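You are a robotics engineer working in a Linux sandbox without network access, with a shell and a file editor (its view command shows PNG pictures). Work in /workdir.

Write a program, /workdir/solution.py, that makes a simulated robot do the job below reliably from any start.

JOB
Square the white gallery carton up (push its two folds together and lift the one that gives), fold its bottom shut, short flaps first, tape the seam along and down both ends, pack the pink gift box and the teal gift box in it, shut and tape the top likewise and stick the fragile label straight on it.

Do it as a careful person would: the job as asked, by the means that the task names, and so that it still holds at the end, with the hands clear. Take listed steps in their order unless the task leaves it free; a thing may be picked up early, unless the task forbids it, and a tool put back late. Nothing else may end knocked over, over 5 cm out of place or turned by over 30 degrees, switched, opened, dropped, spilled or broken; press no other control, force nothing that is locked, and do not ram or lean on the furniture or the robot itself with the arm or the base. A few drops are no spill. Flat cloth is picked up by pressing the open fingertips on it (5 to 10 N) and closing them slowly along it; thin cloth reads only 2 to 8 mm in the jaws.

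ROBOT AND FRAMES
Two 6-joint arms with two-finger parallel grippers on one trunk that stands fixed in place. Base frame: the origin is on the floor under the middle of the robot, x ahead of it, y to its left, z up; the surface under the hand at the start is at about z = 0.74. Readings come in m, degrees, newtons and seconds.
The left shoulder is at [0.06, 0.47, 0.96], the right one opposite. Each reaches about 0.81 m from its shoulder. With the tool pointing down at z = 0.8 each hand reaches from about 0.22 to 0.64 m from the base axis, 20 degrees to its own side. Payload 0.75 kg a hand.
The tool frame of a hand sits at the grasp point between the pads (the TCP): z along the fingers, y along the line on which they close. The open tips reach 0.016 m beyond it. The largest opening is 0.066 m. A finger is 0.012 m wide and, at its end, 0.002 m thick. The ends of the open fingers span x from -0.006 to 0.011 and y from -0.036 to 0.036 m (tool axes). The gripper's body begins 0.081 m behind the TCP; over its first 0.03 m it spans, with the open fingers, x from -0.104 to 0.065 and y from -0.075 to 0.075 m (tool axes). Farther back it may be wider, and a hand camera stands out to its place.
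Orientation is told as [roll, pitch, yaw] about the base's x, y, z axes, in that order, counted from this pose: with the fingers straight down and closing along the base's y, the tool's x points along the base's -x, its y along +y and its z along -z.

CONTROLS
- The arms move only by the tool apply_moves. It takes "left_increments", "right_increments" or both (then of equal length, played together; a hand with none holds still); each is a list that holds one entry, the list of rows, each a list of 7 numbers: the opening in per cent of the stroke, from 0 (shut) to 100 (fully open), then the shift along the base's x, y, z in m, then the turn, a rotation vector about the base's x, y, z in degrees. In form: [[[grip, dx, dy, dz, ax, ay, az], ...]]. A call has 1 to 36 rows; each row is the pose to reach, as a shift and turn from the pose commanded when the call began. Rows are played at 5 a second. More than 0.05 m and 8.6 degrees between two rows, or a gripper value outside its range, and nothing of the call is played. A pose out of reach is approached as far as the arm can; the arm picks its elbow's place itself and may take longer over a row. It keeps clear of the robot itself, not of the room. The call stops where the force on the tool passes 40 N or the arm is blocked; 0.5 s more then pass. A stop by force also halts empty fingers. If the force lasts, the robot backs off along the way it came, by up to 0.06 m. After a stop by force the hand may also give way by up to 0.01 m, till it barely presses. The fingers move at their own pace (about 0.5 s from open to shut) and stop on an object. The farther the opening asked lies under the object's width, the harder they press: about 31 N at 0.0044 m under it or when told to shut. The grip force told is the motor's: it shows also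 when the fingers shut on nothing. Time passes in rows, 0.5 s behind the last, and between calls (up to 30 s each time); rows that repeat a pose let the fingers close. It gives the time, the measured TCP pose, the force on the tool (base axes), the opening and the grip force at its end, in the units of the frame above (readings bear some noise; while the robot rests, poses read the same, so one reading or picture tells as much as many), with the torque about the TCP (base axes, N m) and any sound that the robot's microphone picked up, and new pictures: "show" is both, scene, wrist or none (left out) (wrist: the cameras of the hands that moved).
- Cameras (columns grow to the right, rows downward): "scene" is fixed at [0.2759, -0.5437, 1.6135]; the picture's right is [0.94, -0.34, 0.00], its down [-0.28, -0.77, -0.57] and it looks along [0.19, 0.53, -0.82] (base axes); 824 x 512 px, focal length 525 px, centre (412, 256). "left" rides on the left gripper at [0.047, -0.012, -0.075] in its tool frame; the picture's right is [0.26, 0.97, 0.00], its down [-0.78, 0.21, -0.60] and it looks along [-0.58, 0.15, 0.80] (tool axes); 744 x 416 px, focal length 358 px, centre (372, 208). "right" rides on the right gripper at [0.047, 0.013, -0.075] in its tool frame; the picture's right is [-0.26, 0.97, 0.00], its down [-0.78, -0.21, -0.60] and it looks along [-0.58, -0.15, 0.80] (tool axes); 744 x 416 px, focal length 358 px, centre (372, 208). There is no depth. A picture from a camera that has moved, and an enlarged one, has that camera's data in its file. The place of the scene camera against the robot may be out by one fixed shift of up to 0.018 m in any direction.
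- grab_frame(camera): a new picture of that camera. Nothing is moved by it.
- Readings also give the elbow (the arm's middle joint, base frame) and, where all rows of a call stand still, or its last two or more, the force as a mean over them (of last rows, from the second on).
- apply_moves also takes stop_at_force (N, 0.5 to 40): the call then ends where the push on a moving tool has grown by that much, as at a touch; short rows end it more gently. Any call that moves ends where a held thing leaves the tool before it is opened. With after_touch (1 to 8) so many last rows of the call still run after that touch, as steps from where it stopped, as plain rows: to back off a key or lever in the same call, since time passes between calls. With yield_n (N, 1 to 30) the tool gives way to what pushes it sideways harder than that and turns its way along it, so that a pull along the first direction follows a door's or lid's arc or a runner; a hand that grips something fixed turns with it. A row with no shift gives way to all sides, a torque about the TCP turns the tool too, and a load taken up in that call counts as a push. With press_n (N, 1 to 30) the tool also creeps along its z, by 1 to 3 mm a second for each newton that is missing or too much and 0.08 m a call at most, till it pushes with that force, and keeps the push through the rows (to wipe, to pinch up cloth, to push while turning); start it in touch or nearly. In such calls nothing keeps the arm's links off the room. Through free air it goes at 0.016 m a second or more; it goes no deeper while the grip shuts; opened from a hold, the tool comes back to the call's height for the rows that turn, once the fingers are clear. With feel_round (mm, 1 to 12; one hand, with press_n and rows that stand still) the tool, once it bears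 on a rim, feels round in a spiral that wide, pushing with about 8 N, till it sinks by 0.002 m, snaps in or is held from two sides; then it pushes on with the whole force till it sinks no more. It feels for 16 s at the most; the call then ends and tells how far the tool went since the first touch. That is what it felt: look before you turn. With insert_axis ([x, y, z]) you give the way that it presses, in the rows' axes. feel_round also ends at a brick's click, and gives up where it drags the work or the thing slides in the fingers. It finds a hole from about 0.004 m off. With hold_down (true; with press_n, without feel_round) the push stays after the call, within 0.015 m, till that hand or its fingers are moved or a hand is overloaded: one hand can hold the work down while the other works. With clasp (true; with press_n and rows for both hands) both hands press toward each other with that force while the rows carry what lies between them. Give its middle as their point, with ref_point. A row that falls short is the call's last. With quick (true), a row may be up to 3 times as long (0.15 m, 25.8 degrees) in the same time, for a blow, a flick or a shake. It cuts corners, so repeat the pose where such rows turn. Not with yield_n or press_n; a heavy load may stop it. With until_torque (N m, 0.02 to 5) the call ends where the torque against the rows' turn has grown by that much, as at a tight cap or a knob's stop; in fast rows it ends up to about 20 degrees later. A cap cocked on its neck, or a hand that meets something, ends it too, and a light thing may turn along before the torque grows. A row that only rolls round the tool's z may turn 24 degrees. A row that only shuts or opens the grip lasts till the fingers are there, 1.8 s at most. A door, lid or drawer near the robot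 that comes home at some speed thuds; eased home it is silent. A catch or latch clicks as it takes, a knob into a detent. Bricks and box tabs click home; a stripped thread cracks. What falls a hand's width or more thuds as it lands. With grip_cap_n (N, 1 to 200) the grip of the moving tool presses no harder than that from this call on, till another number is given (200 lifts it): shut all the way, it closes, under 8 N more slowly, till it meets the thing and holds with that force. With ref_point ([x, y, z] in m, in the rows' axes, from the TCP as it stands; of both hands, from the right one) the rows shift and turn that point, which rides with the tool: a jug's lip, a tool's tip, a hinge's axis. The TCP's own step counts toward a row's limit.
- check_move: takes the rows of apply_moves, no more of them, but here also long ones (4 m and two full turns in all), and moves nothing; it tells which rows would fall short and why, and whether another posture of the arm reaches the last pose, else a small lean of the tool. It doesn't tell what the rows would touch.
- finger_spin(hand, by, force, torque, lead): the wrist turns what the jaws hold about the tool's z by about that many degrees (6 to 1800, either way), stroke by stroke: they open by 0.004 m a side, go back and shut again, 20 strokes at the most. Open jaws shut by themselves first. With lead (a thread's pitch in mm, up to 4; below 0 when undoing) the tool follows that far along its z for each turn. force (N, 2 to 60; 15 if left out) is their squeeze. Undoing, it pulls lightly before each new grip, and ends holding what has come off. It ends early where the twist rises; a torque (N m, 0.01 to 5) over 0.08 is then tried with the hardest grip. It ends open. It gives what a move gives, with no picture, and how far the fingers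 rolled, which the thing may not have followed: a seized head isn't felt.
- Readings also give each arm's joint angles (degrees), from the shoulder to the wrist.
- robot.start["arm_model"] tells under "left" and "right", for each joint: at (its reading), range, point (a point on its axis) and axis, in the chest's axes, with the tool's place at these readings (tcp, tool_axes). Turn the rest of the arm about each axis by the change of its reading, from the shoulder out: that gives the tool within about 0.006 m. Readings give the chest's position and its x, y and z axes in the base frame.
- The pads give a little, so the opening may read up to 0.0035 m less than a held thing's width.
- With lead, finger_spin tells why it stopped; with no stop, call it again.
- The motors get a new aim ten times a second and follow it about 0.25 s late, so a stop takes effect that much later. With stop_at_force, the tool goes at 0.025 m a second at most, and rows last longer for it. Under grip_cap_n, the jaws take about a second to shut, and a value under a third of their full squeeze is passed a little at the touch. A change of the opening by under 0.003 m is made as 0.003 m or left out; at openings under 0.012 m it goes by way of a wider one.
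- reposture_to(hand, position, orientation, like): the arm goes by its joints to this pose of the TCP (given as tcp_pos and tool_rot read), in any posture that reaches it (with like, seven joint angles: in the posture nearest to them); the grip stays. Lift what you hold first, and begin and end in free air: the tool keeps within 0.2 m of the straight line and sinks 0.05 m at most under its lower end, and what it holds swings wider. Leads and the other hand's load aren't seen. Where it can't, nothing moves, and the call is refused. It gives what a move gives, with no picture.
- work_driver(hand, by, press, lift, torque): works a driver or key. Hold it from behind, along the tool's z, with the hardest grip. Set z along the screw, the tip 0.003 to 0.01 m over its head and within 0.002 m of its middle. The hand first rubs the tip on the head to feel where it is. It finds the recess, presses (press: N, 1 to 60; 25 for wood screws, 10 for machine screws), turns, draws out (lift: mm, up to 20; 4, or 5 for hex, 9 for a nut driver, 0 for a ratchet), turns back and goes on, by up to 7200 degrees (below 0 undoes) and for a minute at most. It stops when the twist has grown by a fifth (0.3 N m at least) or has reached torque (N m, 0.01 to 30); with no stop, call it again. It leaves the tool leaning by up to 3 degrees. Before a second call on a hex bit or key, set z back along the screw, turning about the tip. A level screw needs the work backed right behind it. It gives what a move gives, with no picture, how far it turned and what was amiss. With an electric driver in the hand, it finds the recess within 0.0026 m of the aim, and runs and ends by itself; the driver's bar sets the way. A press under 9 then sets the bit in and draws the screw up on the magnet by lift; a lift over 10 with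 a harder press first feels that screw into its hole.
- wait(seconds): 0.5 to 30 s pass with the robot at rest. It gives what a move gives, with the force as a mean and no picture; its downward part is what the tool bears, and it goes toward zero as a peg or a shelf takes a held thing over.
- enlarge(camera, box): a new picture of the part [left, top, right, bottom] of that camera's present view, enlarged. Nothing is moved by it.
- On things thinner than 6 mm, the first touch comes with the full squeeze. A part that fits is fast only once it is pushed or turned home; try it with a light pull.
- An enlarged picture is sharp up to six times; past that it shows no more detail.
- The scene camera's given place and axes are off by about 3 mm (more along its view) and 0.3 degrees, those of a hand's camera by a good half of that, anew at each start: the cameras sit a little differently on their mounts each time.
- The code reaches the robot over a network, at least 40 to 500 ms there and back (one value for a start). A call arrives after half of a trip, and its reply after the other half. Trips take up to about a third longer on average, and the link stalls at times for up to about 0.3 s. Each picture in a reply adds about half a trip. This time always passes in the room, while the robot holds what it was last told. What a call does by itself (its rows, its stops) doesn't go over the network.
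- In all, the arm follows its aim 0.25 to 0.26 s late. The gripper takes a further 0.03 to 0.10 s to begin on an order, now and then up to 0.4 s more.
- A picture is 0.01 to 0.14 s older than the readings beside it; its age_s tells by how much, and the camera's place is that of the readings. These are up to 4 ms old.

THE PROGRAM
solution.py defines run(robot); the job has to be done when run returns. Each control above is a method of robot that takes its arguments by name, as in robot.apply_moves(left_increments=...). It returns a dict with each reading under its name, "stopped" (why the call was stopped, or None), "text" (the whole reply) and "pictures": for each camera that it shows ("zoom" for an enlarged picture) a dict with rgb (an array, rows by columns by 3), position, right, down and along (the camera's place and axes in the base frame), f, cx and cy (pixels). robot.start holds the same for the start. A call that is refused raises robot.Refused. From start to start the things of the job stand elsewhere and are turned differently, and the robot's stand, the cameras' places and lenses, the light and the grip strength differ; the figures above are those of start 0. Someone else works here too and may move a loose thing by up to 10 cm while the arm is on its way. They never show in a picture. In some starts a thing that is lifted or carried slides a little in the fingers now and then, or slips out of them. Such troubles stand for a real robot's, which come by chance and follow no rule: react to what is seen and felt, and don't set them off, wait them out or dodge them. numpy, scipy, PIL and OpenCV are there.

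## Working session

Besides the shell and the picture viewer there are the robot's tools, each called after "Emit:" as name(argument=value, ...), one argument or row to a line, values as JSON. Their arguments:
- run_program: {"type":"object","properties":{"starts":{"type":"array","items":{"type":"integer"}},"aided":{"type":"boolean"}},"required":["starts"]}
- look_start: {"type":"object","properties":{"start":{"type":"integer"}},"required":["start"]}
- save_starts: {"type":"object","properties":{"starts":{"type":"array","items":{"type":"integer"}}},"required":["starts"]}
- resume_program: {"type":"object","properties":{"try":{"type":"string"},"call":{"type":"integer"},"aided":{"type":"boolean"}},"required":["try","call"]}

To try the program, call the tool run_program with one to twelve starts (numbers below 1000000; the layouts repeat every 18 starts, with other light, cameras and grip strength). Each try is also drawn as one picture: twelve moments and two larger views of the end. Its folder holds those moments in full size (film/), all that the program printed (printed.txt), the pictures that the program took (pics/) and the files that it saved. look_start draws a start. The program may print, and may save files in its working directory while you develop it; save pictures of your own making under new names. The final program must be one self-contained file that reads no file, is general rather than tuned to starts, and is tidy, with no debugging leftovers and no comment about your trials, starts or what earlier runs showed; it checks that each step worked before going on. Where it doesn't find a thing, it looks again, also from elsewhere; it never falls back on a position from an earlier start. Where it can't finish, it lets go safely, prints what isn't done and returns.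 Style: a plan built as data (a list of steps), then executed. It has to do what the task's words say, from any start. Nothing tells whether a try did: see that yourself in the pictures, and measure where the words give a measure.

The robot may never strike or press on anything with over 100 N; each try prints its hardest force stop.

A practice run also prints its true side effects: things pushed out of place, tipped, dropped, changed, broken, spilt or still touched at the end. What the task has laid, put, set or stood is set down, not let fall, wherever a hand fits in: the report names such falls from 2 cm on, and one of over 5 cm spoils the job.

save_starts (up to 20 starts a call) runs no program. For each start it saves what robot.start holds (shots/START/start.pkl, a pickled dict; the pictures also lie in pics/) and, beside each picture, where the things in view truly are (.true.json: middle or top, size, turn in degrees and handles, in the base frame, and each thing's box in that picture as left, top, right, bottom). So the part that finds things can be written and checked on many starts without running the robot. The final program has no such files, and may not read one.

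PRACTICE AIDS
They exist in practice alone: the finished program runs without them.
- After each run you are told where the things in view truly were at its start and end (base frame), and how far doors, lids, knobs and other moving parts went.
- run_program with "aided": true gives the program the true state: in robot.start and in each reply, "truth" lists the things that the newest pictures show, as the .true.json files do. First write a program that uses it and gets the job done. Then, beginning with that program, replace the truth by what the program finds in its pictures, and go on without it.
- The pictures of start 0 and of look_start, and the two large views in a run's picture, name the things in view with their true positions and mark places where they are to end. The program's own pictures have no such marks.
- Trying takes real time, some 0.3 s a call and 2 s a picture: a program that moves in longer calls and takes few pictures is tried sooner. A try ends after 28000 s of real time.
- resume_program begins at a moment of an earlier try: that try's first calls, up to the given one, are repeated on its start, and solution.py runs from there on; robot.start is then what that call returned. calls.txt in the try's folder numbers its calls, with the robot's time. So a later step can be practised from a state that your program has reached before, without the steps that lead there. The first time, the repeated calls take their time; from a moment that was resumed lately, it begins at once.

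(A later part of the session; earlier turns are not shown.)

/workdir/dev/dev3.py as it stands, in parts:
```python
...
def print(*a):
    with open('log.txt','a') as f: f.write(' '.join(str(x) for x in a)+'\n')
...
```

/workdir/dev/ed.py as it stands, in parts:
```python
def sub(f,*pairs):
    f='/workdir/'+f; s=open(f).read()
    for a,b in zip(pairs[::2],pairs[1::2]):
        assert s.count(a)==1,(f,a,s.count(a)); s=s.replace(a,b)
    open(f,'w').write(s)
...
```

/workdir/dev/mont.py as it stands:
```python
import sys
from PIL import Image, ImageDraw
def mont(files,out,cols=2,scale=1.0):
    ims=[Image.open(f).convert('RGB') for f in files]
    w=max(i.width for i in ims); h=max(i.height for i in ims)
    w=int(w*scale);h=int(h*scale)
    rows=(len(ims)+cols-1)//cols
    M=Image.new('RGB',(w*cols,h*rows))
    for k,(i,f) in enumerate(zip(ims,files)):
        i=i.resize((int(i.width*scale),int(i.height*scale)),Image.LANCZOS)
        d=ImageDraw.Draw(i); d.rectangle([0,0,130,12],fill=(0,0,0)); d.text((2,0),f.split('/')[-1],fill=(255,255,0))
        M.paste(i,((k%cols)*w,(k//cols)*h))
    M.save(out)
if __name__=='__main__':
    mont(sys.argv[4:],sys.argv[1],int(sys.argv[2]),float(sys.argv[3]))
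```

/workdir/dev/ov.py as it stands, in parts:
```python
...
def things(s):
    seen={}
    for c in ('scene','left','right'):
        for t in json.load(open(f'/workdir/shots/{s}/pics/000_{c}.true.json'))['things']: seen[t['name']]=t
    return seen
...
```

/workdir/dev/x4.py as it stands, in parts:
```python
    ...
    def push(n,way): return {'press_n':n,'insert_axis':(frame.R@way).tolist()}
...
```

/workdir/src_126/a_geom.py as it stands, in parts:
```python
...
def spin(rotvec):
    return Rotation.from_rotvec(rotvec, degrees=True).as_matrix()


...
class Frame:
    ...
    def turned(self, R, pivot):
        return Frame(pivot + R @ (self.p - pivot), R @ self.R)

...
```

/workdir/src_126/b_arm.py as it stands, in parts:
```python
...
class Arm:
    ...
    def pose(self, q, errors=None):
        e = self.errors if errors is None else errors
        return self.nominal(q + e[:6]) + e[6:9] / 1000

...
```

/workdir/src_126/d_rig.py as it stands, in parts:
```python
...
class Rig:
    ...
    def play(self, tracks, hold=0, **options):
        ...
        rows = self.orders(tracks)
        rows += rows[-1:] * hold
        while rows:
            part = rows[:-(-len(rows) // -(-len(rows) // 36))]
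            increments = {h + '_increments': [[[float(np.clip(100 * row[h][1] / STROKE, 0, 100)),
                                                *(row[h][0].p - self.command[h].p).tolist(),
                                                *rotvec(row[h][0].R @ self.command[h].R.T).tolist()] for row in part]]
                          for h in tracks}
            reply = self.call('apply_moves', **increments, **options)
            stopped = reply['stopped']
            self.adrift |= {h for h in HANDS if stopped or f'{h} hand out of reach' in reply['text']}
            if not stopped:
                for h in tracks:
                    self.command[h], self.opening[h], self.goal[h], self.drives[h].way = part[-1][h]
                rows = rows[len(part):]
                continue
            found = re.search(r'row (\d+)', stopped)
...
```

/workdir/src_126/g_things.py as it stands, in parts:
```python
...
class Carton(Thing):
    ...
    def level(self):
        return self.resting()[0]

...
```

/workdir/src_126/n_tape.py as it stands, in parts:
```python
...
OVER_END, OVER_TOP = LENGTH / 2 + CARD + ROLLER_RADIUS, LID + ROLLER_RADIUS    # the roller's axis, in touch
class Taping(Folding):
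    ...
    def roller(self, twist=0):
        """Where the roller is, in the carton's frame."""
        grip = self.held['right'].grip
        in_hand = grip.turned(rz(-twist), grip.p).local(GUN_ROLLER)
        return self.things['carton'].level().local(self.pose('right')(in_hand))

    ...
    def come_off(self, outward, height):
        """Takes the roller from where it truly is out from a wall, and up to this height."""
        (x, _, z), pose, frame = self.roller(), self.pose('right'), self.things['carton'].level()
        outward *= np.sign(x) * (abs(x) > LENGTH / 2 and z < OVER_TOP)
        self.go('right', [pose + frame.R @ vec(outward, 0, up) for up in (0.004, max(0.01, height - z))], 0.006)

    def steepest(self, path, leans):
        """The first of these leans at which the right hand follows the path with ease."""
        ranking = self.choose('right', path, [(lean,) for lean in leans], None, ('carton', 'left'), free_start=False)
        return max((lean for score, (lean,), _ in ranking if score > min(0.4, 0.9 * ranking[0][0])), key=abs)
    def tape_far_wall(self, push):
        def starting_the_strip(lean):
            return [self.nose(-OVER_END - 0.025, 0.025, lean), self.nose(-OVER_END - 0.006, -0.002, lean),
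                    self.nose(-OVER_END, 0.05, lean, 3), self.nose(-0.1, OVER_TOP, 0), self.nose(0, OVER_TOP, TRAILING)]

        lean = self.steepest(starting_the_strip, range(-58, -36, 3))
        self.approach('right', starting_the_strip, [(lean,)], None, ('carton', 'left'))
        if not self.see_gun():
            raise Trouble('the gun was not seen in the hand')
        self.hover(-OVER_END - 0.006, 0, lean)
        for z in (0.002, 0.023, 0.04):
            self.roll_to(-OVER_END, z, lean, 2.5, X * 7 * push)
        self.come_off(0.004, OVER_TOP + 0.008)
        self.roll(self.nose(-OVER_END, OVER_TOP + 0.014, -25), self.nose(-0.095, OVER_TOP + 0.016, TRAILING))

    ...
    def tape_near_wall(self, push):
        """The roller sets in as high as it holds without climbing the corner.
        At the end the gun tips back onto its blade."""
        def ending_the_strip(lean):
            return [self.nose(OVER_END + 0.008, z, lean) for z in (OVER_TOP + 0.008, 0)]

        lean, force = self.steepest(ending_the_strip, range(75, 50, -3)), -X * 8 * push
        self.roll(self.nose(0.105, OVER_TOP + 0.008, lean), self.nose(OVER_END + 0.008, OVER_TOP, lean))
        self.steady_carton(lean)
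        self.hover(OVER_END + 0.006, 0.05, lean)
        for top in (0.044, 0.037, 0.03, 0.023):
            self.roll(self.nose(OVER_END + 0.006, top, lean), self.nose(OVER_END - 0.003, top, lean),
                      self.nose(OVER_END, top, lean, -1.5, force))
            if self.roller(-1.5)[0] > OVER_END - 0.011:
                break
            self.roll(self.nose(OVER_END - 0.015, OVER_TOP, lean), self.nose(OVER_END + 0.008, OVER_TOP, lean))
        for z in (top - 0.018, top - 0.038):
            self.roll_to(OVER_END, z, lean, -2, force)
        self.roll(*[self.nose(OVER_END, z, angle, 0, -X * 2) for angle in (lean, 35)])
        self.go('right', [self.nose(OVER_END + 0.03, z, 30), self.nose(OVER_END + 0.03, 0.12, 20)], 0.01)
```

```bash
cd /workdir && cat src/o_pack.py
```

```text
# --------------------------------------------------------- packing and label

GENTLE_GRIP = 12
GIFT_PLAY = 0.005, 0.001, 0.005, 1, 5, 1    # how far a gift box may shift and turn in the fingers
FLOOR = -0.045    # the inside of the shut bottom, in the carton's frame
RELAY_PLACES = [Frame(vec(x, y, TABLE_TOP), rz(-55))    # both hands reach these
                for x, y in ((0.41, -0.05), (0.38, -0.05), (0.35, -0.07))]
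LABEL_PINCH = 0.017


def gift_grip(turn, pitch, along, depth):
    return placed(rz(turn) @ vec(along, 0, GIFT[2] - depth), aimed(turn, pitch), TIP)


class Packing(Taping):
    """Puts the gift boxes crosswise on the carton's floor, and the label on its top."""

    def __init__(self, robot):
        super().__init__(robot)
        self.contents = {}    # the gift boxes, in the carton's frame
        self.label_state = 'waiting'    # then 'laid', then 'pressed'
        self.label_hold = None          # the hand's yaw and roll against the label

    def in_carton(self, name):
        x, y, _ = self.things['carton'].frame.local(self.things[name].middle())
        return abs(x) < LENGTH / 2 and abs(y) < WIDTH / 2

    def is_packed(self, name):
        """A box that has fallen into the carton may show no more than a sliver of its lid."""
        carton = self.see('carton')
        if not self.in_carton(name):
            self.see(name)
            return False
        floor = carton.frame(grid((-0.09, 0.09), (-0.06, 0.06), 0.003) + Z * (FLOOR + GIFT[2]))
        view = self.look('right', name, floor.mean(0), 0.3, Z, 15)
        self.rest('right')
        share = view.likeness(self.things[name].colour, view.project(floor)[None]).mean()
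        if share > 0.08:
            self.adopt(name, [view])
        else:
            try:
                self.see(name)
            except Trouble:
                if share < 0.005:
                    raise
        if self.in_carton(name):
            box = self.things.pop(name)
            self.contents[name] = box.at(carton.frame.inverse() @ box.frame)
        return name in self.contents

    def pack(self, name):
        """Puts a gift box in; where it cannot be taken for that, it is first brought to a better place."""
        near = 'left' if self.things[name].frame.p[1] > -0.12 else 'right'
        if self.things[name].is_upright():
            moves = [(self.put_in, 'right'), (self.relay, near)]
        else:
            moves = itertools.product((self.tilt, self.swivel), (near, other(near)))
        for move, h in moves:
            try:
                return move(h, name)
            except NoPosture:
                if self.held:
                    raise
        self.drag(near, name)

    def drag(self, h, name):
        """Presses a fingertip on a gift box and draws it toward where both hands reach, clear of its neighbours."""
        def drawing_a_box(yaw, pitch, way):
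            middle = self.things[name].middle()
            frame = touching(middle + Z * (middle[2] - TABLE_TOP), aimed(yaw, pitch))
            return [frame + Z * 0.06, frame, frame + rz(way) @ X * 0.05]

        def options():
            frame, middle = self.things[name].frame, self.things[name].middle()
            ways = [way for way in heading(RELAY_PLACES[1].p - middle) + vec(0, 30, -30, 60, -60, 90, -90, 135, -135)
                    if self.room(name, [frame + rz(way) @ X * shift for shift in (0.025, 0.05)]) > 0.004
                    and middle[0] + 0.05 * cosd(way) > 0.31]
            return [(-yaw * self.arms[h].side, pitch, way)
                    for way in ways[:2] for pitch in (30, 45, 60) for yaw in (45, 20, 70)]

        _, start, end = drawing_a_box(*self.close_in(name, Way(h, drawing_a_box, options, 0.0))[0])
        self.go(h, start + Z * 0.004, 0.008)
        self.press(h, start, -Z * 6)
        force = 2 * unit(end.p - start.p) - Z * 6
        self.go(h, [self.pressing(h, frame, force) for frame in (start, end)], 0.005, hold=1)
        self.lift_off(h)
        self.things[name] = self.things[name].at(self.things[name].frame + (end.p - start.p))

    def take_gift(self, h, name, above, grip):
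        width = np.abs(grip.R[:, 1] @ self.things[name].frame.R) @ GIFT
        self.go(h, above.toward(grip, 0.55))
        self.settle(h)
        self.go(h, grip, 0.01)
        self.take(h, name, (width - 0.006, width + 0.005), GENTLE_GRIP)

    def tilt(self, h, name):
        """Gives a fallen gift box a quarter turn: onto an end, or from there onto its base."""
        if abs(self.things[name].frame.R[2, 0]) > 0.7:
            self.reorient(h, name, [Z], (60, 45), range(-150, 151, 30))
        else:
            self.reorient(h, name, [X, -X], (25, 45), range(-150, 151, 30))

    def swivel(self, h, name):
        """Turns a gift box that stands on an end till its lid faces the left arm, which can then tilt it."""
        frame = self.things[name].frame
        if abs(frame.R[2, 0]) < 0.7:
            raise NoPosture(f'the {name} does not stand on an end')
        yaws = [wrap(way - heading(frame.R[:, 2])) for way in (125, 150)]
        self.reorient(h, name, [frame.R[2].round()], (0, 25, -25), yaws)

    def reorient(self, h, name, ups, pitches, yaws):
        """Takes a gift box near an end, turns it till one of its own axes points up, and sets it down."""
        def way(up, yaw, spot):
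            box = self.things[name]
            goal = box.at(box.frame.righted(box.frame.R @ up)).moved(0, 0, yaw)
            return [box.at(box.frame.toward(goal.frame + (spot - goal.middle()), t)).on_table().frame
                    for t in np.linspace(0, 1, 9)]

        def turning_a_box(up, yaw, spot, pitch, roll):
            top = self.things[name].frame.R[2].round()
            side = Z if top[0] else up
            grip = placed(Z * GIFT[2] / 2 + X * 0.035 * (top + side)[0],
                          tool_axes(-top * cosd(pitch) - side * sind(pitch), roll * np.cross(top, side)), TIP)
            frames = [frame @ grip for frame in way(up, yaw, spot)]
            return [backed(frames[0], 0.07), frames[0], *[frame + Z * 0.03 for frame in frames],
                    frames[-1] + Z * 0.001, backed(frames[-1], 0.07)]

        def options():
            ways = itertools.product(ups, sorted(yaws, key=abs), [place.p for place in RELAY_PLACES[::2]])
            return [(*option, pitch, roll) for option in ways if self.room(name, way(*option)[3:]) > 0.008
                    for pitch in pitches for roll in (1, -1)]

        self.shift_gift(h, name, turning_a_box, options)

    def shift_gift(self, h, name, path, options):
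        path = path(*self.close_in(name, Way(h, path, options, STROKE))[0])
        self.take_gift(h, name, *path[:2])
        self.go(h, path[2:-2])
        self.go(h, path[-2], 0.008)
        self.release(h, STROKE)
        self.go(h, path[-1])

    def relay(self, h, name):
        """Moves a gift box to where the right hand can take it."""
        def relaying_a_box(turn, pitch, along, place):
            grip = gift_grip(turn, pitch, along, 0.02)
            here, there = self.things[name].frame @ grip, place @ Frame(Z * 0, rz(-turn)) @ grip
            over = [here.toward(there, t) + Z * 0.045 for t in np.linspace(0, 1, 5)]
            return [here + Z * 0.06, here, *over, there + Z * 0.001, there + Z * 0.06]

        def options():
            return [(turn, pitch, along, place) for place in RELAY_PLACES if self.room(name, [place]) > 0.012
                    for along in (0, -0.02, 0.02, -0.035, 0.035, -0.048, 0.048) for pitch in (20, 10, 30, 40, 55)
                    for turn in (0, 180)]

        self.shift_gift(h, name, relaying_a_box, options)

    def put_in(self, h, name):
        """The first box goes toward the end whose flap stands straighter, the second one beside it.
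        Where the first has fallen in and left no room, the second one is laid on it."""
        carton, floor = self.things['carton'], FLOOR
        x = -0.042 if carton.flaps[0, 1] > carton.flaps[180, 1] else 0.042
        for first in self.contents.values():
            ends = first.edges()[0][:, 0]
            x = min(ends.min() - GIFT[1] / 2 - 0.009, ends.max() + GIFT[1] / 2 + 0.009, key=abs)
            if abs(x) > 0.05:
                x, floor = np.clip(ends.mean(), -0.02, 0.02), FLOOR + GIFT[2]

        def inside(turn, x, height):
            return self.things['carton'].level() @ Frame(vec(x, 0, floor + height), ry(-310 * x) @ rz(-90 - turn))

        def way_in(turn, grip):
            places = (0, 0.19 + FLOOR - floor), (0, 0.05), (x, 0.045), (x, 0.008 + abs(x) / 7)
            return [inside(turn, *place) @ grip for place in places]

        def packing_a_box(turn):
            grip = gift_grip(turn, 23, 0.035, 0.013)
            here = self.things[name].frame @ grip
            return [here + Z * 0.06, here, here + Z * 0.2] + way_in(turn, grip)

        (turn,), = self.close_in(name, Way(h, packing_a_box, [(0,), (180,)], STROKE, ('carton',)))
        path = packing_a_box(turn)
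        self.take_gift(h, name, *path[:2])
        self.go(h, path[2:4])
        self.settle(h)
        self.see_held(h, GIFT_PLAY, ('scene', h), (0, -12, 12))
        self.adopt('carton', [self.picture('scene', 'carton', carton.edges()[0])])
        way = way_in(turn, self.held[h].grip)
        self.go(h, way[0])
        self.settle(h)
        self.go(h, way[1], 0.01)
        self.go(h, way[2:], 0.005, turn=2)
        self.release(h, 0.062, inside(turn, x, 0))
        self.go(h, way[2::-1], 0.01)

    def label_place(self):
        """On the front flap, along the seam."""
        carton = self.things['carton']
        return carton.level() @ Frame(vec(0, 0.028 * sind(carton.front), LID), rz(180))

    def is_labelled(self):
        carton = self.see('carton')
        self.things['carton'] = carton.bent(dict.fromkeys(carton.flaps, 90)).at(carton.level()).on_table()
        if self.label_state == 'waiting':
            return False
        place = self.label_place()
        self.things['label'] = Thing(place + Z * 0.0015, LABEL_SHAPE, 'red', LABEL_BAND)
        return self.see('label').frame.near(place, 0.03, 10)

    def lay_label(self):
        """Takes the label by the end that stands out of its feeder, lets the other end touch down and
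        lowers it in an arc."""
        def pinch(yaw, pitch, roll):
            frame = self.things['feeder'].frame
            return placed(frame(LABEL_PINCH - LABEL_END, 0, 0), frame.R @ aimed(yaw, pitch, roll), TIP)

        def peeled(frame, share=1.0):
            return frame + self.things['feeder'].frame.R @ vec(-0.04, 0, 0.05) * share

        def taking_the_label(*option):
            return [backed(pinch(*option), 0.033), pinch(*option), peeled(pinch(*option))]

        def lay(yaw, roll, angle):
            place = self.label_place()
            point = X * LABEL_END + ry(angle) @ X * (LABEL_PINCH - 2 * LABEL_END + 0.001)
            return placed(place(point), place.R @ ry(25) @ aimed(yaw, 90, roll), TIP)

        def laying_the_label(*option):
            low = lay(*option, 5)
            return [lay(*option, 39) + Z * 0.05, lay(*option, 39), low, low - self.label_place().R[:, 0] * 0.035]

        if self.label_state != 'waiting':
            raise Trouble('the label does not lie straight on the carton')
        if 'left' not in self.held:
            holds = [(yaw, roll) for yaw in (0, -10, 10, -20, 20) for roll in (90, -90)]
            ways = self.choose('left', laying_the_label, holds, 0.008, ('carton',))
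            options = [(yaw, pitch, roll) for pitch in (80, 72) for _, (yaw, roll), _ in ways]
            option, = self.close_in('feeder', Way('left', taking_the_label, options, 0.024))
            self.go('left', pinch(*option), 0.01)
            self.settle('left')
            self.go('left', 0.0, hold=3, options={'grip_cap_n': FULL_GRIP})
            label = Thing(self.things['feeder'].frame, LABEL_SHAPE)
            self.hold('left', 'label', label, label.frame.inverse() @ self.aim('left'))
            self.label_hold = option[::2]
            self.go('left', peeled(pinch(*option), 0.22), 0.004)
            self.go('left', [peeled(pinch(*option)), peeled(pinch(*option)) + Z * 0.05], 0.008)
        hold = self.approach('left', laying_the_label, [self.label_hold], None, ('carton',))
        self.glance('carton', 'left')
        self.go('left', lay(*hold, 39) + Z * 0.012, 0.01)
        self.settle('left')
        self.go('left', [lay(*hold, angle) for angle in (39, 34, 28, 22, 16, 10)], 0.004)
        self.settle('left', tries=1)
        self.go('left', lay(*hold, 5), 0.004)
        self.label_state = 'laid'
        self.release('left', 0.008, self.label_place())
        self.go('left', [lay(*hold, 5) + self.label_place().R @ vec(-back, 0, up)
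                         for back, up in ((0.012, 0), (0.035, 0.003), (0.045, 0.03))], 0.003)

    def label_is_fast(self):
        return self.label_state == 'pressed' and self.is_labelled()

    def dab_label(self):
        def dab(yaw, pitch, roll, x, height=0.0):
            place = self.label_place()
            return touching(place(x, 0, height), place.R @ aimed(yaw, pitch, roll))

        def dabbing_the_label(*option):
            return [dab(*option, 0.04, 0.03), dab(*option, 0.04), dab(*option, -0.048)]

        where = self.approach('left', dabbing_the_label, [
            (yaw, pitch, roll) for pitch in (55, 45, 65, 35) for yaw in (0, -15, 15, -30, 30) for roll in (0, 180)],
            0.0, ('carton', 'label'))
        self.glance('carton', 'left')
        for x in (0.04, 0.01, -0.02, -0.048):
            self.go('left', [dab(*where, x, 0.018), dab(*where, x, 0.004),
                             self.pressing('left', dab(*where, x), -Z * 6), dab(*where, x, 0.018)], 0.004)
        self.label_state = 'pressed'
```

```bash
cd /workdir && cat runs/126_start113/printed.txt | cut -c1-200; tail -62 runs/126_start113/calls.txt | tr '\n' ';' | sed 's/ s / /g; s/apply_moves/m/g'; echo; ls runs/126_start113/pics | grep png | tail -24 | tr '\n' ' '; cat src/i_eyes.py
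```

```text
lay the label on: the label does not lie straight on the carton
lay the label on: the label does not lie straight on the carton
lay the label on: the label does not lie straight on the carton
Not done: lay the label on; press the label down
682 1432.0 grab_frame;683 1433.2 m;684 1434.1 m;685 1435.1 m;686 1436.7 m;687 1437.6 m;688 1438.5 m;689 1439.4 m;690 1441.1 m;691 1442.7 m;692 1446.2 m;693 1449.1 m;694 1449.4 enlarge;695 1449.8 grab_frame;696 1451.8 m;697 1452.7 m;698 1453.6 m;699 1457.9 m;700 1458.8 m;701 1460.1 m;702 1461.6 m;703 1466.8 m;704 1472.0 m;705 1472.2 enlarge;706 1472.8 enlarge;707 1476.4 m;708 1477.6 wait;709 1477.8 grab_frame;710 1480.0 m;711 1483.0 m;712 1483.2 enlarge;713 1487.0 m;714 1489.1 m;715 1489.3 enlarge;716 1490.1 enlarge;717 1493.7 m;718 1494.9 wait;719 1495.1 grab_frame;720 1497.3 m;721 1500.3 m;722 1500.5 enlarge;723 1504.2 m;724 1506.4 m;725 1506.6 enlarge;726 1507.3 enlarge;727 1510.9 m;728 1512.1 wait;729 1512.3 grab_frame;730 1514.5 m;731 1517.5 m;732 1517.8 enlarge;733 1521.4 m;734 1523.7 m;735 1523.9 enlarge;736 1524.5 enlarge;737 1527.8 m;738 1529.0 wait;739 1529.2 grab_frame;740 1531.5 m;741 1534.5 m;742 1534.7 enlarge;743 1538.4 m;
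725_right.png 729_left.png 734_right.png 737_zoom.png 741_zoom.png 742_left.png 754_zoom.png 755_left.png 765_zoom.png 766_zoom.png 769_right.png 772_zoom.png 775_zoom.png 776_zoom.png 780_right.png 783_zoom.png 786_zoom.png 787_zoom.png 790_right.png 793_zoom.png 796_zoom.png 797_zoom.png 800_right.png 803_zoom.png # ----------------------------------------------------------------- looking

RESTS = [vec(waist, lean, elbow, 0, 180 - lean - elbow, 0) for lean, elbow in ((-15, 125), (-25, 105))
         for waist in range(-50, 71, 20)]
ERROR_SPREAD = np.r_[[1, 1, 1, 3, 3, 4], [4] * 3, [2] * 3, [0.2] * 3]
SCENE_SPREAD = np.r_[[10] * 3, [0.4] * 3]
TABLE_GRID = grid((0.244, 0.72), (-0.74, 0.44), 0.008)
SEARCH_SPOTS = [('right', (0.47, -0.5)), ('left', (0.47, 0.2)), ('right', (0.47, -0.2)), ('left', (0.47, 0)),
                ('right', (0.33, -0.55)), ('right', (0.56, -0.6)), ('right', (0.35, -0.35))]
NEARBY = grid((-0.12, 0.12), (-0.12, 0.12), 0.008)


def looking(h, point, yaw, pitch, roll, distance):
    """The tool frame from which the hand's camera sees the point clear of the fingers."""
    gaze = unit(vec(-0.66, 0.1 if h == 'left' else -0.1, 0.75))
    return placed(point, aimed(yaw, pitch, roll), CAMERA_PLACE[h] + distance * gaze)


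class Eyes(Mover):
    """Takes pictures, and keeps the things' places and the robot's own errors up to date."""

    def __init__(self, robot):
        super().__init__(robot)
        self.held = {}     # hand: what it holds
        self.casts = {}    # each camera's colour cast
        self.overview = None    # a whole picture of the scene camera
        self.views = []         # those of the last glance

    def own_boxes(self, h, q=None):
        return arm_boxes(self.arms[h], self.q(h) if q is None else q, self.tool(h))

    def picture(self, camera, name=None, points=None):
        """A view for finding the named thing; the scene camera's is enlarged round the points."""
        picture = None
        if camera == 'scene' and points is not None:
            pixels, size = self.overview.project(points), np.array(self.overview.rgb.shape[1::-1])
            middle, half = (pixels.min(0) + pixels.max(0)) / 2, np.ptp(pixels, axis=0) / 2 + 0.05 * self.overview.f
            half = np.minimum(max(half / size) * size, size / 2)
            middle = np.clip(middle, half, size - half)
            box = np.r_[middle - half, middle + half].astype(int).tolist()
            picture = self.call('enlarge', camera='scene', box=box)['pictures']['zoom']
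        view = self.view(camera, picture)
        view.arms = Boxes.join([finger_boxes(self.width(h)).at(self.pose(h)) if h == camera else
                                arm_boxes(self.arms[h], self.q(h), hand_boxes(self.width(h))).grown(0.003)
                                for h in HANDS])
        view.blockers = Boxes.join([view.arms] + [thing.boxes() for other_name, thing in self.things.items()
                                                  if other_name not in (name, 'clutter')]
                                   + [load.at(self.pose(h)) for h, load in self.loads.items()
                                      if load is not None and self.held[h].name != name])
        view.cast = self.casts.get(camera, np.zeros(3))
        return view

    def clear_view(self, points, hands=HANDS):
        """Takes out of the scene camera's way whichever of these arms hides the points."""
        points = points[::max(1, len(points) // 150)]
        for h in hands:
            def hidden(q):
                return self.own_boxes(h, q).grown(0.01).hide(self.overview.frame.p, points).mean()
            if hidden(self.goal[h]) > 0.06:
                self.rest(h, hidden)

    def rest(self, h, cost=lambda q: 0):
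        rests = np.array(RESTS)
        free = rests[arm_boxes(self.arms[h], rests, self.tool(h)).gaps(self.surroundings(h), 0.04) > 0.03]
        if not len(free):
            raise Trouble(f'there is no place for the {h} arm to wait')
        self.travel(h, min(free, key=lambda q: cost(q) + abs(q[0] - min(self.goal[h][0], 10)) / 3000))

    def lookouts(self, h, point, distances, facing, within):
        """Joint angles from which the hand's camera sees the point from about this side, the handiest first."""
        def a_look(*option):
            return [looking(h, point, *option)]

        options = [(yaw, pitch, roll, distance) for distance in distances for roll in (0, 60, -60, 120, -120, 180)
                   for pitch in (0, -20, 25, 50) for yaw in range(-90, 91, 30)]
        options = [o for o in options if unit(a_look(*o)[0](CAMERA_PLACE[h]) - point) @ facing >= cosd(within)]
        ranking = self.choose(h, a_look, options, skip=0)
        return [q[0] for score, _, q in ranking if score > 0.6 * ranking[0][0]]

    def point_camera(self, h, point, distance, facing=Z, within=45):
        opening = STROKE if self.loads[h] is None else None
        self.travel(h, self.lookouts(h, point, [distance], facing, within)[0], opening)
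        self.call('wait', seconds=0.5)

    def look(self, h, name, *where):
        self.point_camera(h, *where)
        return self.picture(h, name)

    def survey(self, name, first):
        """Views of the table for finding a thing: this one, then those of the hands from spot after spot."""
        yield first
        for h, spot in SEARCH_SPOTS:
            view = self.look(h, name, vec(*spot, TABLE_TOP), 0.36)
            self.rest(h)
            yield view

    def sight(self, view, carton, spread, reaches):
        """The outline of the flat carton in a view whose camera may be out by this much, or None."""
        middle = carton.frame.p + grid((-0.08, 0.08), (-0.12, 0.12), 0.01)
        middle = middle[view.shows(middle)]
        if len(middle) < 30:
            return None
        view.cast = view.cast + np.median(view.tint(view.project(middle)[None])[0], 0) * vec(0, 1, 1)
        fit = Fit(lambda p: carton.at(carton.frame.turned(spin(p[:3]), view.frame.p) + p[3:]),
                  np.repeat(spread, 3), [view], reaches)
        return fit.outlines[0] if fit.borne > SURE else None

    def adjust(self, carton, outlines):
        """Finds the errors of arms and cameras, and the carton's place, that explain its outlines."""
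        spread = np.r_[ERROR_SPREAD, ERROR_SPREAD, SCENE_SPREAD, 0.02, 0.02, 3]
        points = carton.frame.local(carton.edges()[0])

        def parts(x):
            x = x * spread
            return {'left': x[:15], 'right': x[15:30], None: x[30:36]}, carton.moved(*x[36:])

        def misses(x):
            errors, moved = parts(x)
            offsets = [o.offsets(moved.frame(points), o.view.camera(errors[o.view.arm and o.view.arm.name]))[o.sharp]
                       * np.sqrt(20 / o.sharp.sum()) / 0.0004 for o in outlines]
            return np.concatenate(offsets + [x])

        solution = least_squares(misses, np.zeros(len(spread)), loss='soft_l1', f_scale=3)
        errors, moved = parts(solution.x)
        for h in HANDS:
            self.arms[h].errors = errors[h]
        self.scene_errors = errors[None]
        self.overview.frame = self.overview.camera(self.scene_errors)
        return moved

    def calibrate(self):
        """Looks at the flat carton from all sides with all cameras. Tells whether it lay still meanwhile."""
        carton, outlines = self.things['carton'], []

        def from_above():
            self.clear_view(carton.edges()[0])
            view = self.picture('scene', 'carton', carton.edges()[0])
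            return self.sight(view, carton, (0.4, 0.012), (0.03, 0.012, 0.005))

        first = from_above()
        for h in HANDS:
            point = carton.frame.p + Y * 0.05 * self.arms[h].side
            postures = np.array(self.lookouts(h, point, (0.3, 0.23, 0.38), Z, 58))
            visited, good = [], []
            while len(good) < 6 and len(visited) < 12:
                apart = np.min([np.linalg.norm((postures - q) * vec(2, 1.5, 1.5, 1, 1.5, 0.8), axis=1)
                                for q in visited], axis=0) if visited else -np.arange(len(postures))
                visited.append(postures[np.argmax(apart)])
                self.travel(h, visited[-1], STROKE)
                self.call('wait', seconds=0.6)
                outline = self.sight(self.picture(h, 'carton'), carton, (4, 0.008), (0.07, 0.03, 0.012, 0.005, 0.003))
                if outline is not None:
                    good.append(outline)
            if len(good) < 5:
                return False
            self.casts[h] = np.median([o.view.cast for o in good], 0)
            outlines += good
            self.rest(h)
        last = from_above()
        if first is None or last is None:
            return False
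        _, i, j = np.intersect1d(first.index, last.index, return_indices=True)
        if np.median(np.linalg.norm(first.points[i] - last.points[j], axis=1)) > 0.004:
            return False
        self.casts['scene'] = last.view.cast
        self.things['carton'] = self.adjust(carton, outlines + [first, last])
        return True

    def find_flat_carton(self):
        """The bare wood gives each view's colour cast. The leaflet board is the next white thing behind the carton."""
        table = grid((0.3, 0.7), (-0.45, 0.35), 0.02) + Z * TABLE_TOP
        self.clear_view(table)
        scene = self.picture('scene', 'carton')
        for view in self.survey('carton', scene):
            wood = np.median(view.tint(view.project(table[view.shows(table)])[None])[0], 0)
            view.cast = view.cast + (wood - vec(0, 0.33, 0.04)) * vec(0, 1, 1)
            guesses = locate([flat_carton().moved(0, 0, turn) for turn in range(-30, 31, 6)], [view], TABLE_GRID, 2)
            fit = max((Fit(lambda p: guess.moved(*p), Thing.spread, [view]) for guess in guesses),
                      key=lambda fit: fit.merit, default=None)
            if fit is not None and fit.borne > 0.5:
                break
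        else:
            raise Trouble('the flat carton was not found')
        self.things['carton'], self.casts['scene'] = fit.thing, scene.cast
        x, y, _ = fit.thing.frame.p
        behind = np.arange(x + 0.15, 0.95, 0.005)
        strips = np.stack(np.broadcast_arrays(behind[:, None], y + np.linspace(-0.2, 0.2, 41), TABLE_TOP), -1)
        white = scene.likeness('white', scene.project(strips)).mean(1) > 0.25
        foot = behind[np.argmax(np.r_[white[:-1], True])]
        self.things.setdefault('board', Thing(Frame(vec(foot, 0, TABLE_TOP)), BOARD_SHAPE))

    def match(self, thing, views):
        """The best fit of the thing at its known place or, failing that, anywhere near it."""
        fit = Fit(thing.varied, thing.spread, views)
        if fit.sure() and fit.borne > 0.88:
            return fit
        for form in thing.forms():
            guesses = locate([form.moved(0, 0, turn) for turn in range(-40, 41, 8)], views, NEARBY, 3)
            rival = best_fit(guesses, views)
            if rival and rival.merit > fit.merit + 0.05:
                fit = rival
            if fit.sure() and fit.borne > 0.85:
                break
        return fit

    def adopt(self, name, views):
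        fit = self.match(self.things[name], views)
        if fit.sure():
            self.things[name] = fit.thing
        return fit.sure()

    def glance(self, name, *hands):
        """Tells whether the thing is found with the scene camera and those of these hands, which stay put."""
        points, cameras = self.things[name].edges()[0], hands
        if self.overview.within(self.overview.project(points)).mean() > 0.5:
            self.clear_view(points, [h for h in HANDS if h not in hands])
            cameras = 'scene', *hands
        self.views = [self.picture(camera, name, points) for camera in cameras]
        return bool(cameras) and self.adopt(name, self.views)

    def inspect(self, name):
        """Tells whether the thing is found with the camera of the nearer hand that is free."""
        middle = self.things[name].edges()[0].mean(0)
        for h in sorted(set(HANDS) - set(self.held), key=lambda h: self.arms[h].side * (-0.1 - middle[1])):
            with contextlib.suppress(NoPosture):
                view = self.look(h, name, middle, 0.33)
                self.rest(h)
                return self.adopt(name, [view])
        return False

    def see(self, name):
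        """Finds a thing anew: with the arms out of the way, else from a hand, else all over the table."""
        if not self.glance(name) and not self.inspect(name):
            self.search(name, self.things[name])
        return self.things[name]

    def search(self, name, thing):
        """Looks for a thing all over the table, with the scene camera and then with those of the hands.
        A find that is not plain has to be borne out by a second look."""
        table, known = TABLE_GRID + Z * TABLE_TOP, dict(self.things)
        turns = range(-thing.period // 2, thing.period // 2, 10)
        guesses = [form.moved(0, 0, turn) for form in thing.forms() for turn in turns]
        guesses = [guess.at(guess.frame - guess.frame.p * vec(1, 1, 0)) for guess in guesses]
        self.clear_view(table)
        for view in self.survey(name, self.picture('scene', name, table)):
            fits = [Fit(guess.varied, guess.spread, [view]) for guess in locate(guesses, [view], TABLE_GRID)]
            fits = [fit for fit in fits if fit.sure() and self.room(name, [fit.thing.frame], fit.thing) > -0.015]
            for fit in sorted(fits, key=lambda fit: -fit.merit):
                self.things[name] = fit.thing
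                if fit.borne > 0.96 or self.inspect(name):
                    return
                self.things = dict(known)
        raise Trouble(f'the {name} was not found')
```

```bash
cd /workdir/runs/126_start113/pics && python3 ../../../dev/mont.py /tmp/a.png 2 0.9 741_zoom.png 742_left.png 754_zoom.png 755_left.png 765_zoom.png 766_zoom.png; cd /workdir; grep -n "LABEL\|FEEDER" src/g_things.py
```

```text
12:LABEL_END = 0.057
13:LABEL_SHAPE = Boxes.spanning((-LABEL_END, LABEL_END, -0.038, 0.038, -0.0005, 0))
14:LABEL_WHITE = Boxes.spanning((-LABEL_END, 0.0365, -0.038, 0.038, -0.0005, 0))
15:LABEL_BAND = Boxes.spanning((0.0365, LABEL_END, -0.038, 0.038, -0.0005, 0))
16:FEEDER_TOP = 0.075
17:FEEDER_SHAPE = Boxes.join([Boxes.spanning((-0.022, 0.085, -0.058, 0.058, -FEEDER_TOP, -0.002)), LABEL_WHITE])
```

View /tmp/a.png

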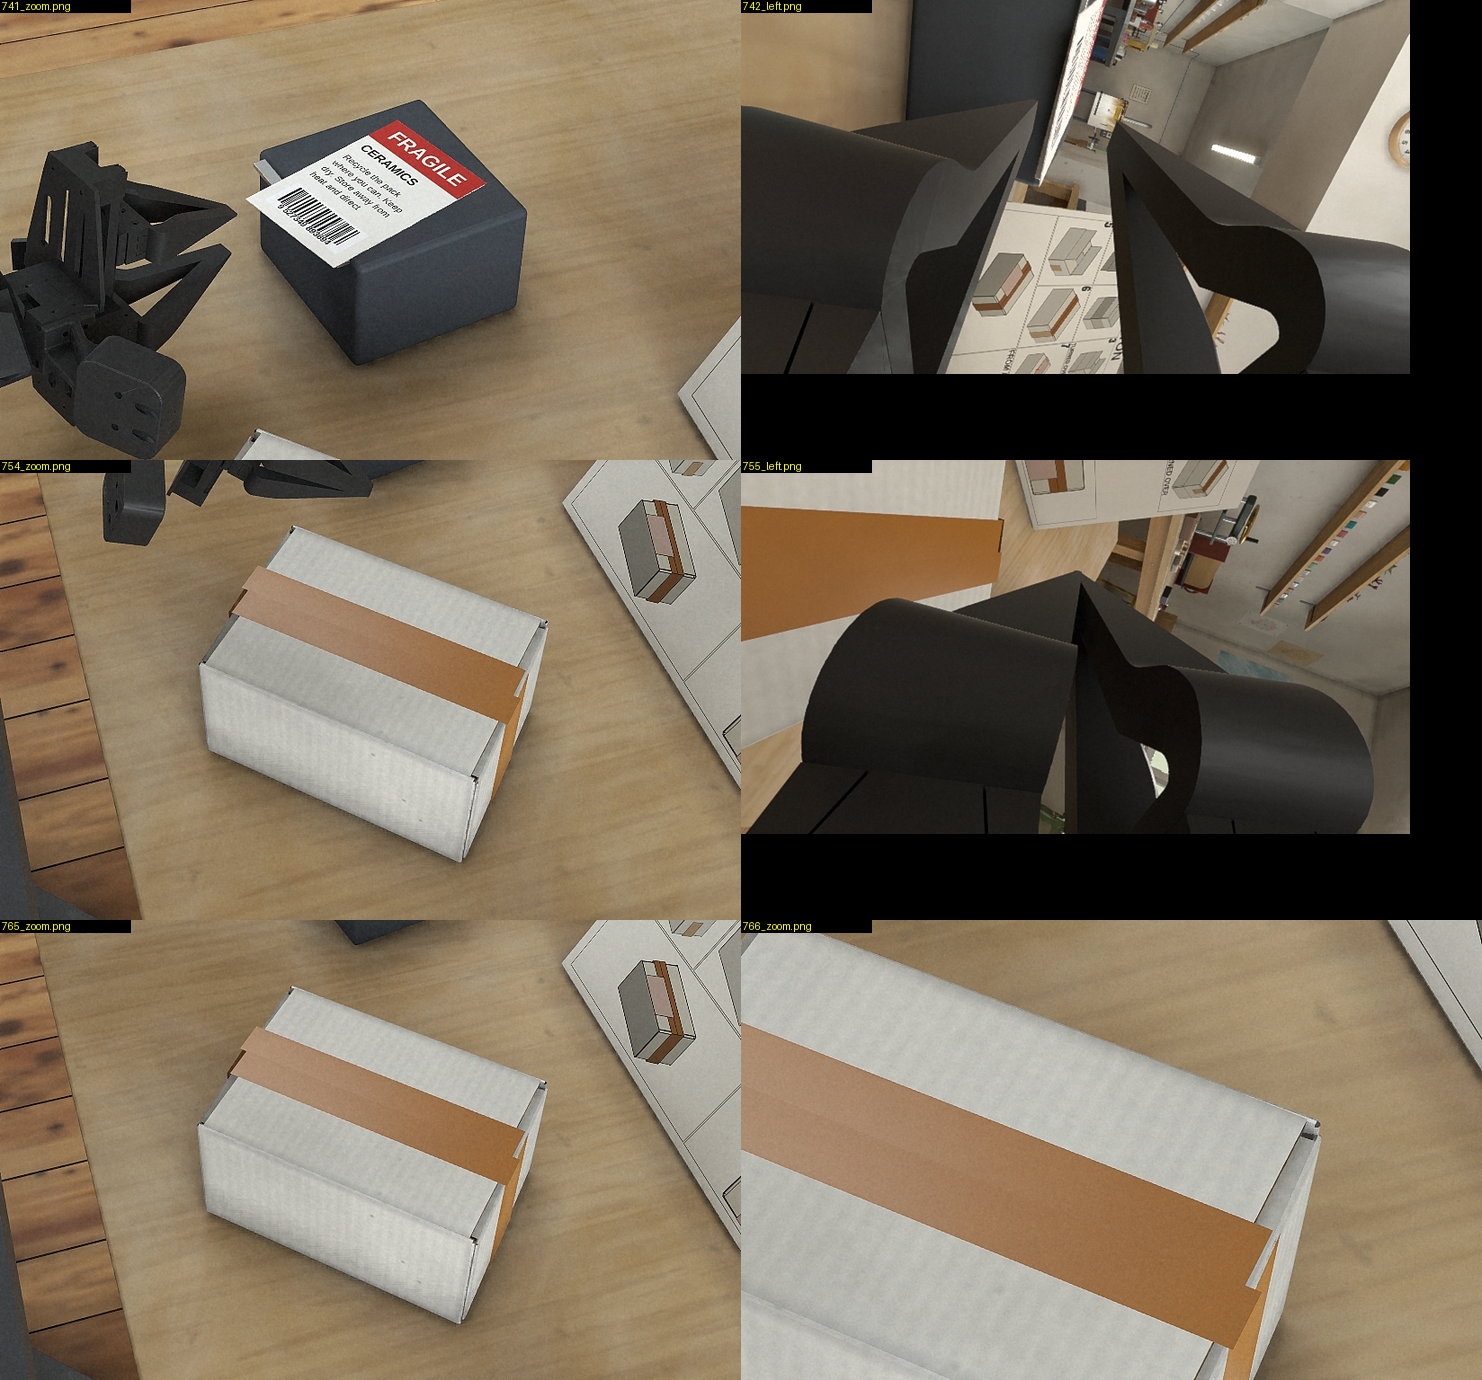

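```bash
cd /workdir && cat dev/ed.py && python3 - <<'E'
exec(open('dev/ed.py').read())
sub('src/n_tape.py','''        """Takes the roller from where it truly is out from a wall, and up to this height."""
        (x, _, z), pose, frame = self.roller(), self.pose('right'), self.things['carton'].level()
        outward *= np.sign(x) * (abs(x) > LENGTH / 2 and z < OVER_TOP)
        self.go('right', [pose + frame.R @ vec(outward, 0, up) for up in (0.004, max(0.01, height - z))], 0.006)
''','''        """Takes the roller from where it truly is out from a wall, and up to this height.
        At the far wall the gun leans less as it rises; a stretched arm takes its own friction for a push."""
        (x, y, z), pose, frame = self.roller(), self.pose('right'), self.things['carton'].level()
        outward *= np.sign(x) * (abs(x) > LENGTH / 2 and z < OVER_TOP)
        self.go('right', [pose.turned(spin(frame.R[:, 1] * turn * (outward < 0)), frame(x, y, z))
                          + frame.R @ vec(outward, 0, up) for turn, up in ((4, 0.004), (16, max(0.01, height - z)))],
                0.008)
''','self.come_off(0.004, OVER_TOP + 0.008)','self.come_off(0.005, OVER_TOP + 0.008)',
'''            if self.roller(-1.5)[0] > OVER_END - 0.011:
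''','''            if self.roller(-1.5) @ (X - Z) > OVER_END - OVER_TOP + 0.0045:
''')
E
cat > solution.py <<'E'
import numpy as np
def run(robot):
    def show(r):
        print(r.get('stopped'), r['left_tcp_pos'], r['left_tool_rot'], r['left_ft_force'], r['left_gripper_width'], r['left_gripper_force'], [l for l in r['text'].split('\n') if 'heard' in l])
        robot.enlarge(camera='scene', box=[330, 100, 490, 200]); robot.grab_frame(camera='left')
    show(robot.start)
    show(robot.apply_moves(left_increments=[[[0,0,0,0,0,0,0]]*4], grip_cap_n=200))
    d=np.array([-0.04*np.cos(.19),-0.04*np.sin(.19),0.05])
    for k in (0.22,0.3,0.48):
        show(robot.apply_moves(left_increments=[[[0,*(d*k*t),0,0,0] for t in (.25,.5,.75,1)]]))
E
python3 - <<'E'
import json
print(json.load(open('/workdir/runs/126_start113/pics/741_zoom.json')))
E
```

```text
def sub(f,*pairs):
    f='/workdir/'+f; s=open(f).read()
    for a,b in zip(pairs[::2],pairs[1::2]):
        assert s.count(a)==1,(f,a,s.count(a)); s=s.replace(a,b)
    open(f,'w').write(s)
def between(f,a,b,new):
    f='/workdir/'+f; s=open(f).read(); i=s.index(a); j=s.index(b,i+1) if b else len(s); open(f,'w').write(s[:i]+new+s[j:])
{'position': [0.2385, -0.6523, 1.5279], 'right': [0.9554, -0.2954, 0.0], 'down': [-0.2186, -0.7071, -0.6724], 'along': [0.1986, 0.6424, -0.7402], 'f': 2171.3, 'cx': 316.0, 'cy': 556.0, 'age_s': 0.042}
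```

```bash
cd /workdir && sed -i 's/\[330, 100, 490, 200\]/[335, 130, 475, 217]/' solution.py
```

```text
(no output)
```

Emit:
resume_program(
  try="126_start113",
  call=689,
)

```text
start 113: the program ran to its end; ended at 1449 s after 14 calls; force stops 0; side effects: teal gift box was let fall 2 cm into its place; picture: runs/130_start113/film.png
truly, at the start (base frame, m): white gallery carton middle [0.42, -0.12, 0.742], turned -90.0 degrees; pink gift box middle [0.33, 0.139, 0.757], turned -87.0 degrees; white gallery carton inside top [0.375, -0.12, 0.813], turned -90.0 degrees; teal gift box middle [0.414, 0.127, 0.757], turned -99.0 degrees; fragile label middle [0.522, 0.158, 0.815], turned -79.0 degrees; label feeder middle [0.548, 0.163, 0.777], turned -79.0 degrees; white gallery carton left bottom flap middle [0.338, -0.09, 0.748], turned to 0.0 degrees (shut 90.0, open 0.0); white gallery carton front bottom flap middle [0.334, -0.12, 0.742], turned to 0.0 degrees (shut 90.0, open 0.0); white gallery carton left wall middle [0.42, -0.09, 0.748], turned to 2.0 degrees (shut 90.0, open 0.0); white gallery carton back bottom flap middle [0.334, -0.26, 0.751], turned to 0.0 degrees (shut 90.0, open 0.0); white gallery carton right bottom flap middle [0.338, -0.29, 0.744], turned to -0.0 degrees (shut 90.0, open 0.0); white gallery carton back wall middle [0.42, -0.26, 0.751], turned to 178.0 degrees (shut 90.0, open 0.0); white gallery carton left top flap middle [0.502, -0.09, 0.748], turned to 0.0 degrees (shut 90.0, open 0.0); white gallery carton right wall middle [0.42, -0.29, 0.744], turned to 2.0 degrees (shut 90.0, open 0.0); white gallery carton front top flap middle [0.506, -0.12, 0.742], turned to 0.0 degrees (shut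 90.0, open 0.0); white gallery carton back top flap middle [0.506, -0.26, 0.751], turned to 0.0 degrees (shut 90.0, open 0.0)
truly, at the end (base frame, m): white gallery carton middle [0.485, -0.102, 0.792], turned -45.0 degrees; fragile label middle [0.534, 0.157, 0.815], turned -68.0 degrees; label feeder middle [0.547, 0.163, 0.777], turned -79.0 degrees; white gallery carton left wall middle [0.364, -0.083, 0.792], turned to 87.7 degrees (shut 90.0, open 0.0); white gallery carton left top flap middle [0.39, -0.107, 0.838], turned to 91.3 degrees (shut 90.0, open 0.0); white gallery carton front top flap middle [0.46, -0.127, 0.843], turned to 90.4 degrees (shut 90.0, open 0.0); red tape gun middle [0.453, -0.506, 0.769], turned -1.0 degrees; white gallery carton back top flap middle [0.413, -0.182, 0.843], turned to 90.3 degrees (shut 90.0, open 0.0); white gallery carton right top flap middle [0.482, -0.202, 0.839], turned to 90.3 degrees (shut 90.0, open 0.0); white gallery carton back wall middle [0.388, -0.207, 0.792], turned to 92.3 degrees (shut 90.0, open 0.0); white gallery carton right wall middle [0.509, -0.226, 0.792], turned to 87.7 degrees (shut 90.0, open 0.0)
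truly, parts that move: white gallery carton left bottom flap turns from 90 (shut) to 0 (open) degrees: 0 at the start, -0.1 to 161.7 on the way, 89.7 at the end; white gallery carton front bottom flap turns from 90 (shut) to 0 (open) degrees: 0 at the start, -1.5 to 90.6 on the way, 90 at the end; white gallery carton left wall turns from 90 (shut) to 0 (open) degrees: 2 at the start, 2 to 135 on the way, 87.7 at the end; white gallery carton back bottom flap turns from 90 (shut) to 0 (open) degrees: 0 at the start, -0.6 to 90.4 on the way, 90 at the end; white gallery carton right bottom flap turns from 90 (shut) to 0 (open) degrees: -0 at the start, -0 to 156.1 on the way, 89.7 at the end; white gallery carton back wall turns from 90 (shut) to 0 (open) degrees: 178 at the start, 45 to 178 on the way, 92.3 at the end; white gallery carton left top flap turns from 90 (shut) to 0 (open) degrees: 0 at the start, 0 to 154.7 on the way, 91.3 at the end; white gallery carton right wall turns from 90 (shut) to 0 (open) degrees: 2 at the start, 2 to 135 on the way, 87.7 at the end
None [0.4554, 0.1548, 0.8067] [75.3, -3.9, -65.5] [1.6, -3.5, 2.6] 0.0242 0.0 []
None [0.4538, 0.1547, 0.8041] [75.1, -3.6, -65.5] [-1.1, 1.4, 3.4] 0.0 24.8 []
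None [0.4453, 0.1568, 0.8009] [75.2, -2.2, -65.4] [5.0, -8.0, -8.0] 0.0 23.8 []
None [0.4321, 0.1544, 0.8121] [75.2, -1.8, -65.5] [6.3, -10.9, -10.2] 0.0 24.4 []
None [0.4156, 0.1503, 0.8374] [75.3, -1.9, -65.5] [5.5, -11.0, -9.4] 0.0 24.2 []
```

```bash
cd /workdir/runs/130_start113/pics && ls *.png | tr '\n' ' '; python3 ../../../dev/mont.py /tmp/a.png 2 0.8 $(ls *_zoom.png *_left.png | sort | tail -10 | head -6)
```

```text
751_zoom.png 752_left.png 754_zoom.png 755_left.png 757_zoom.png 758_left.png 760_zoom.png 761_left.png 763_zoom.png 764_left.png 
```

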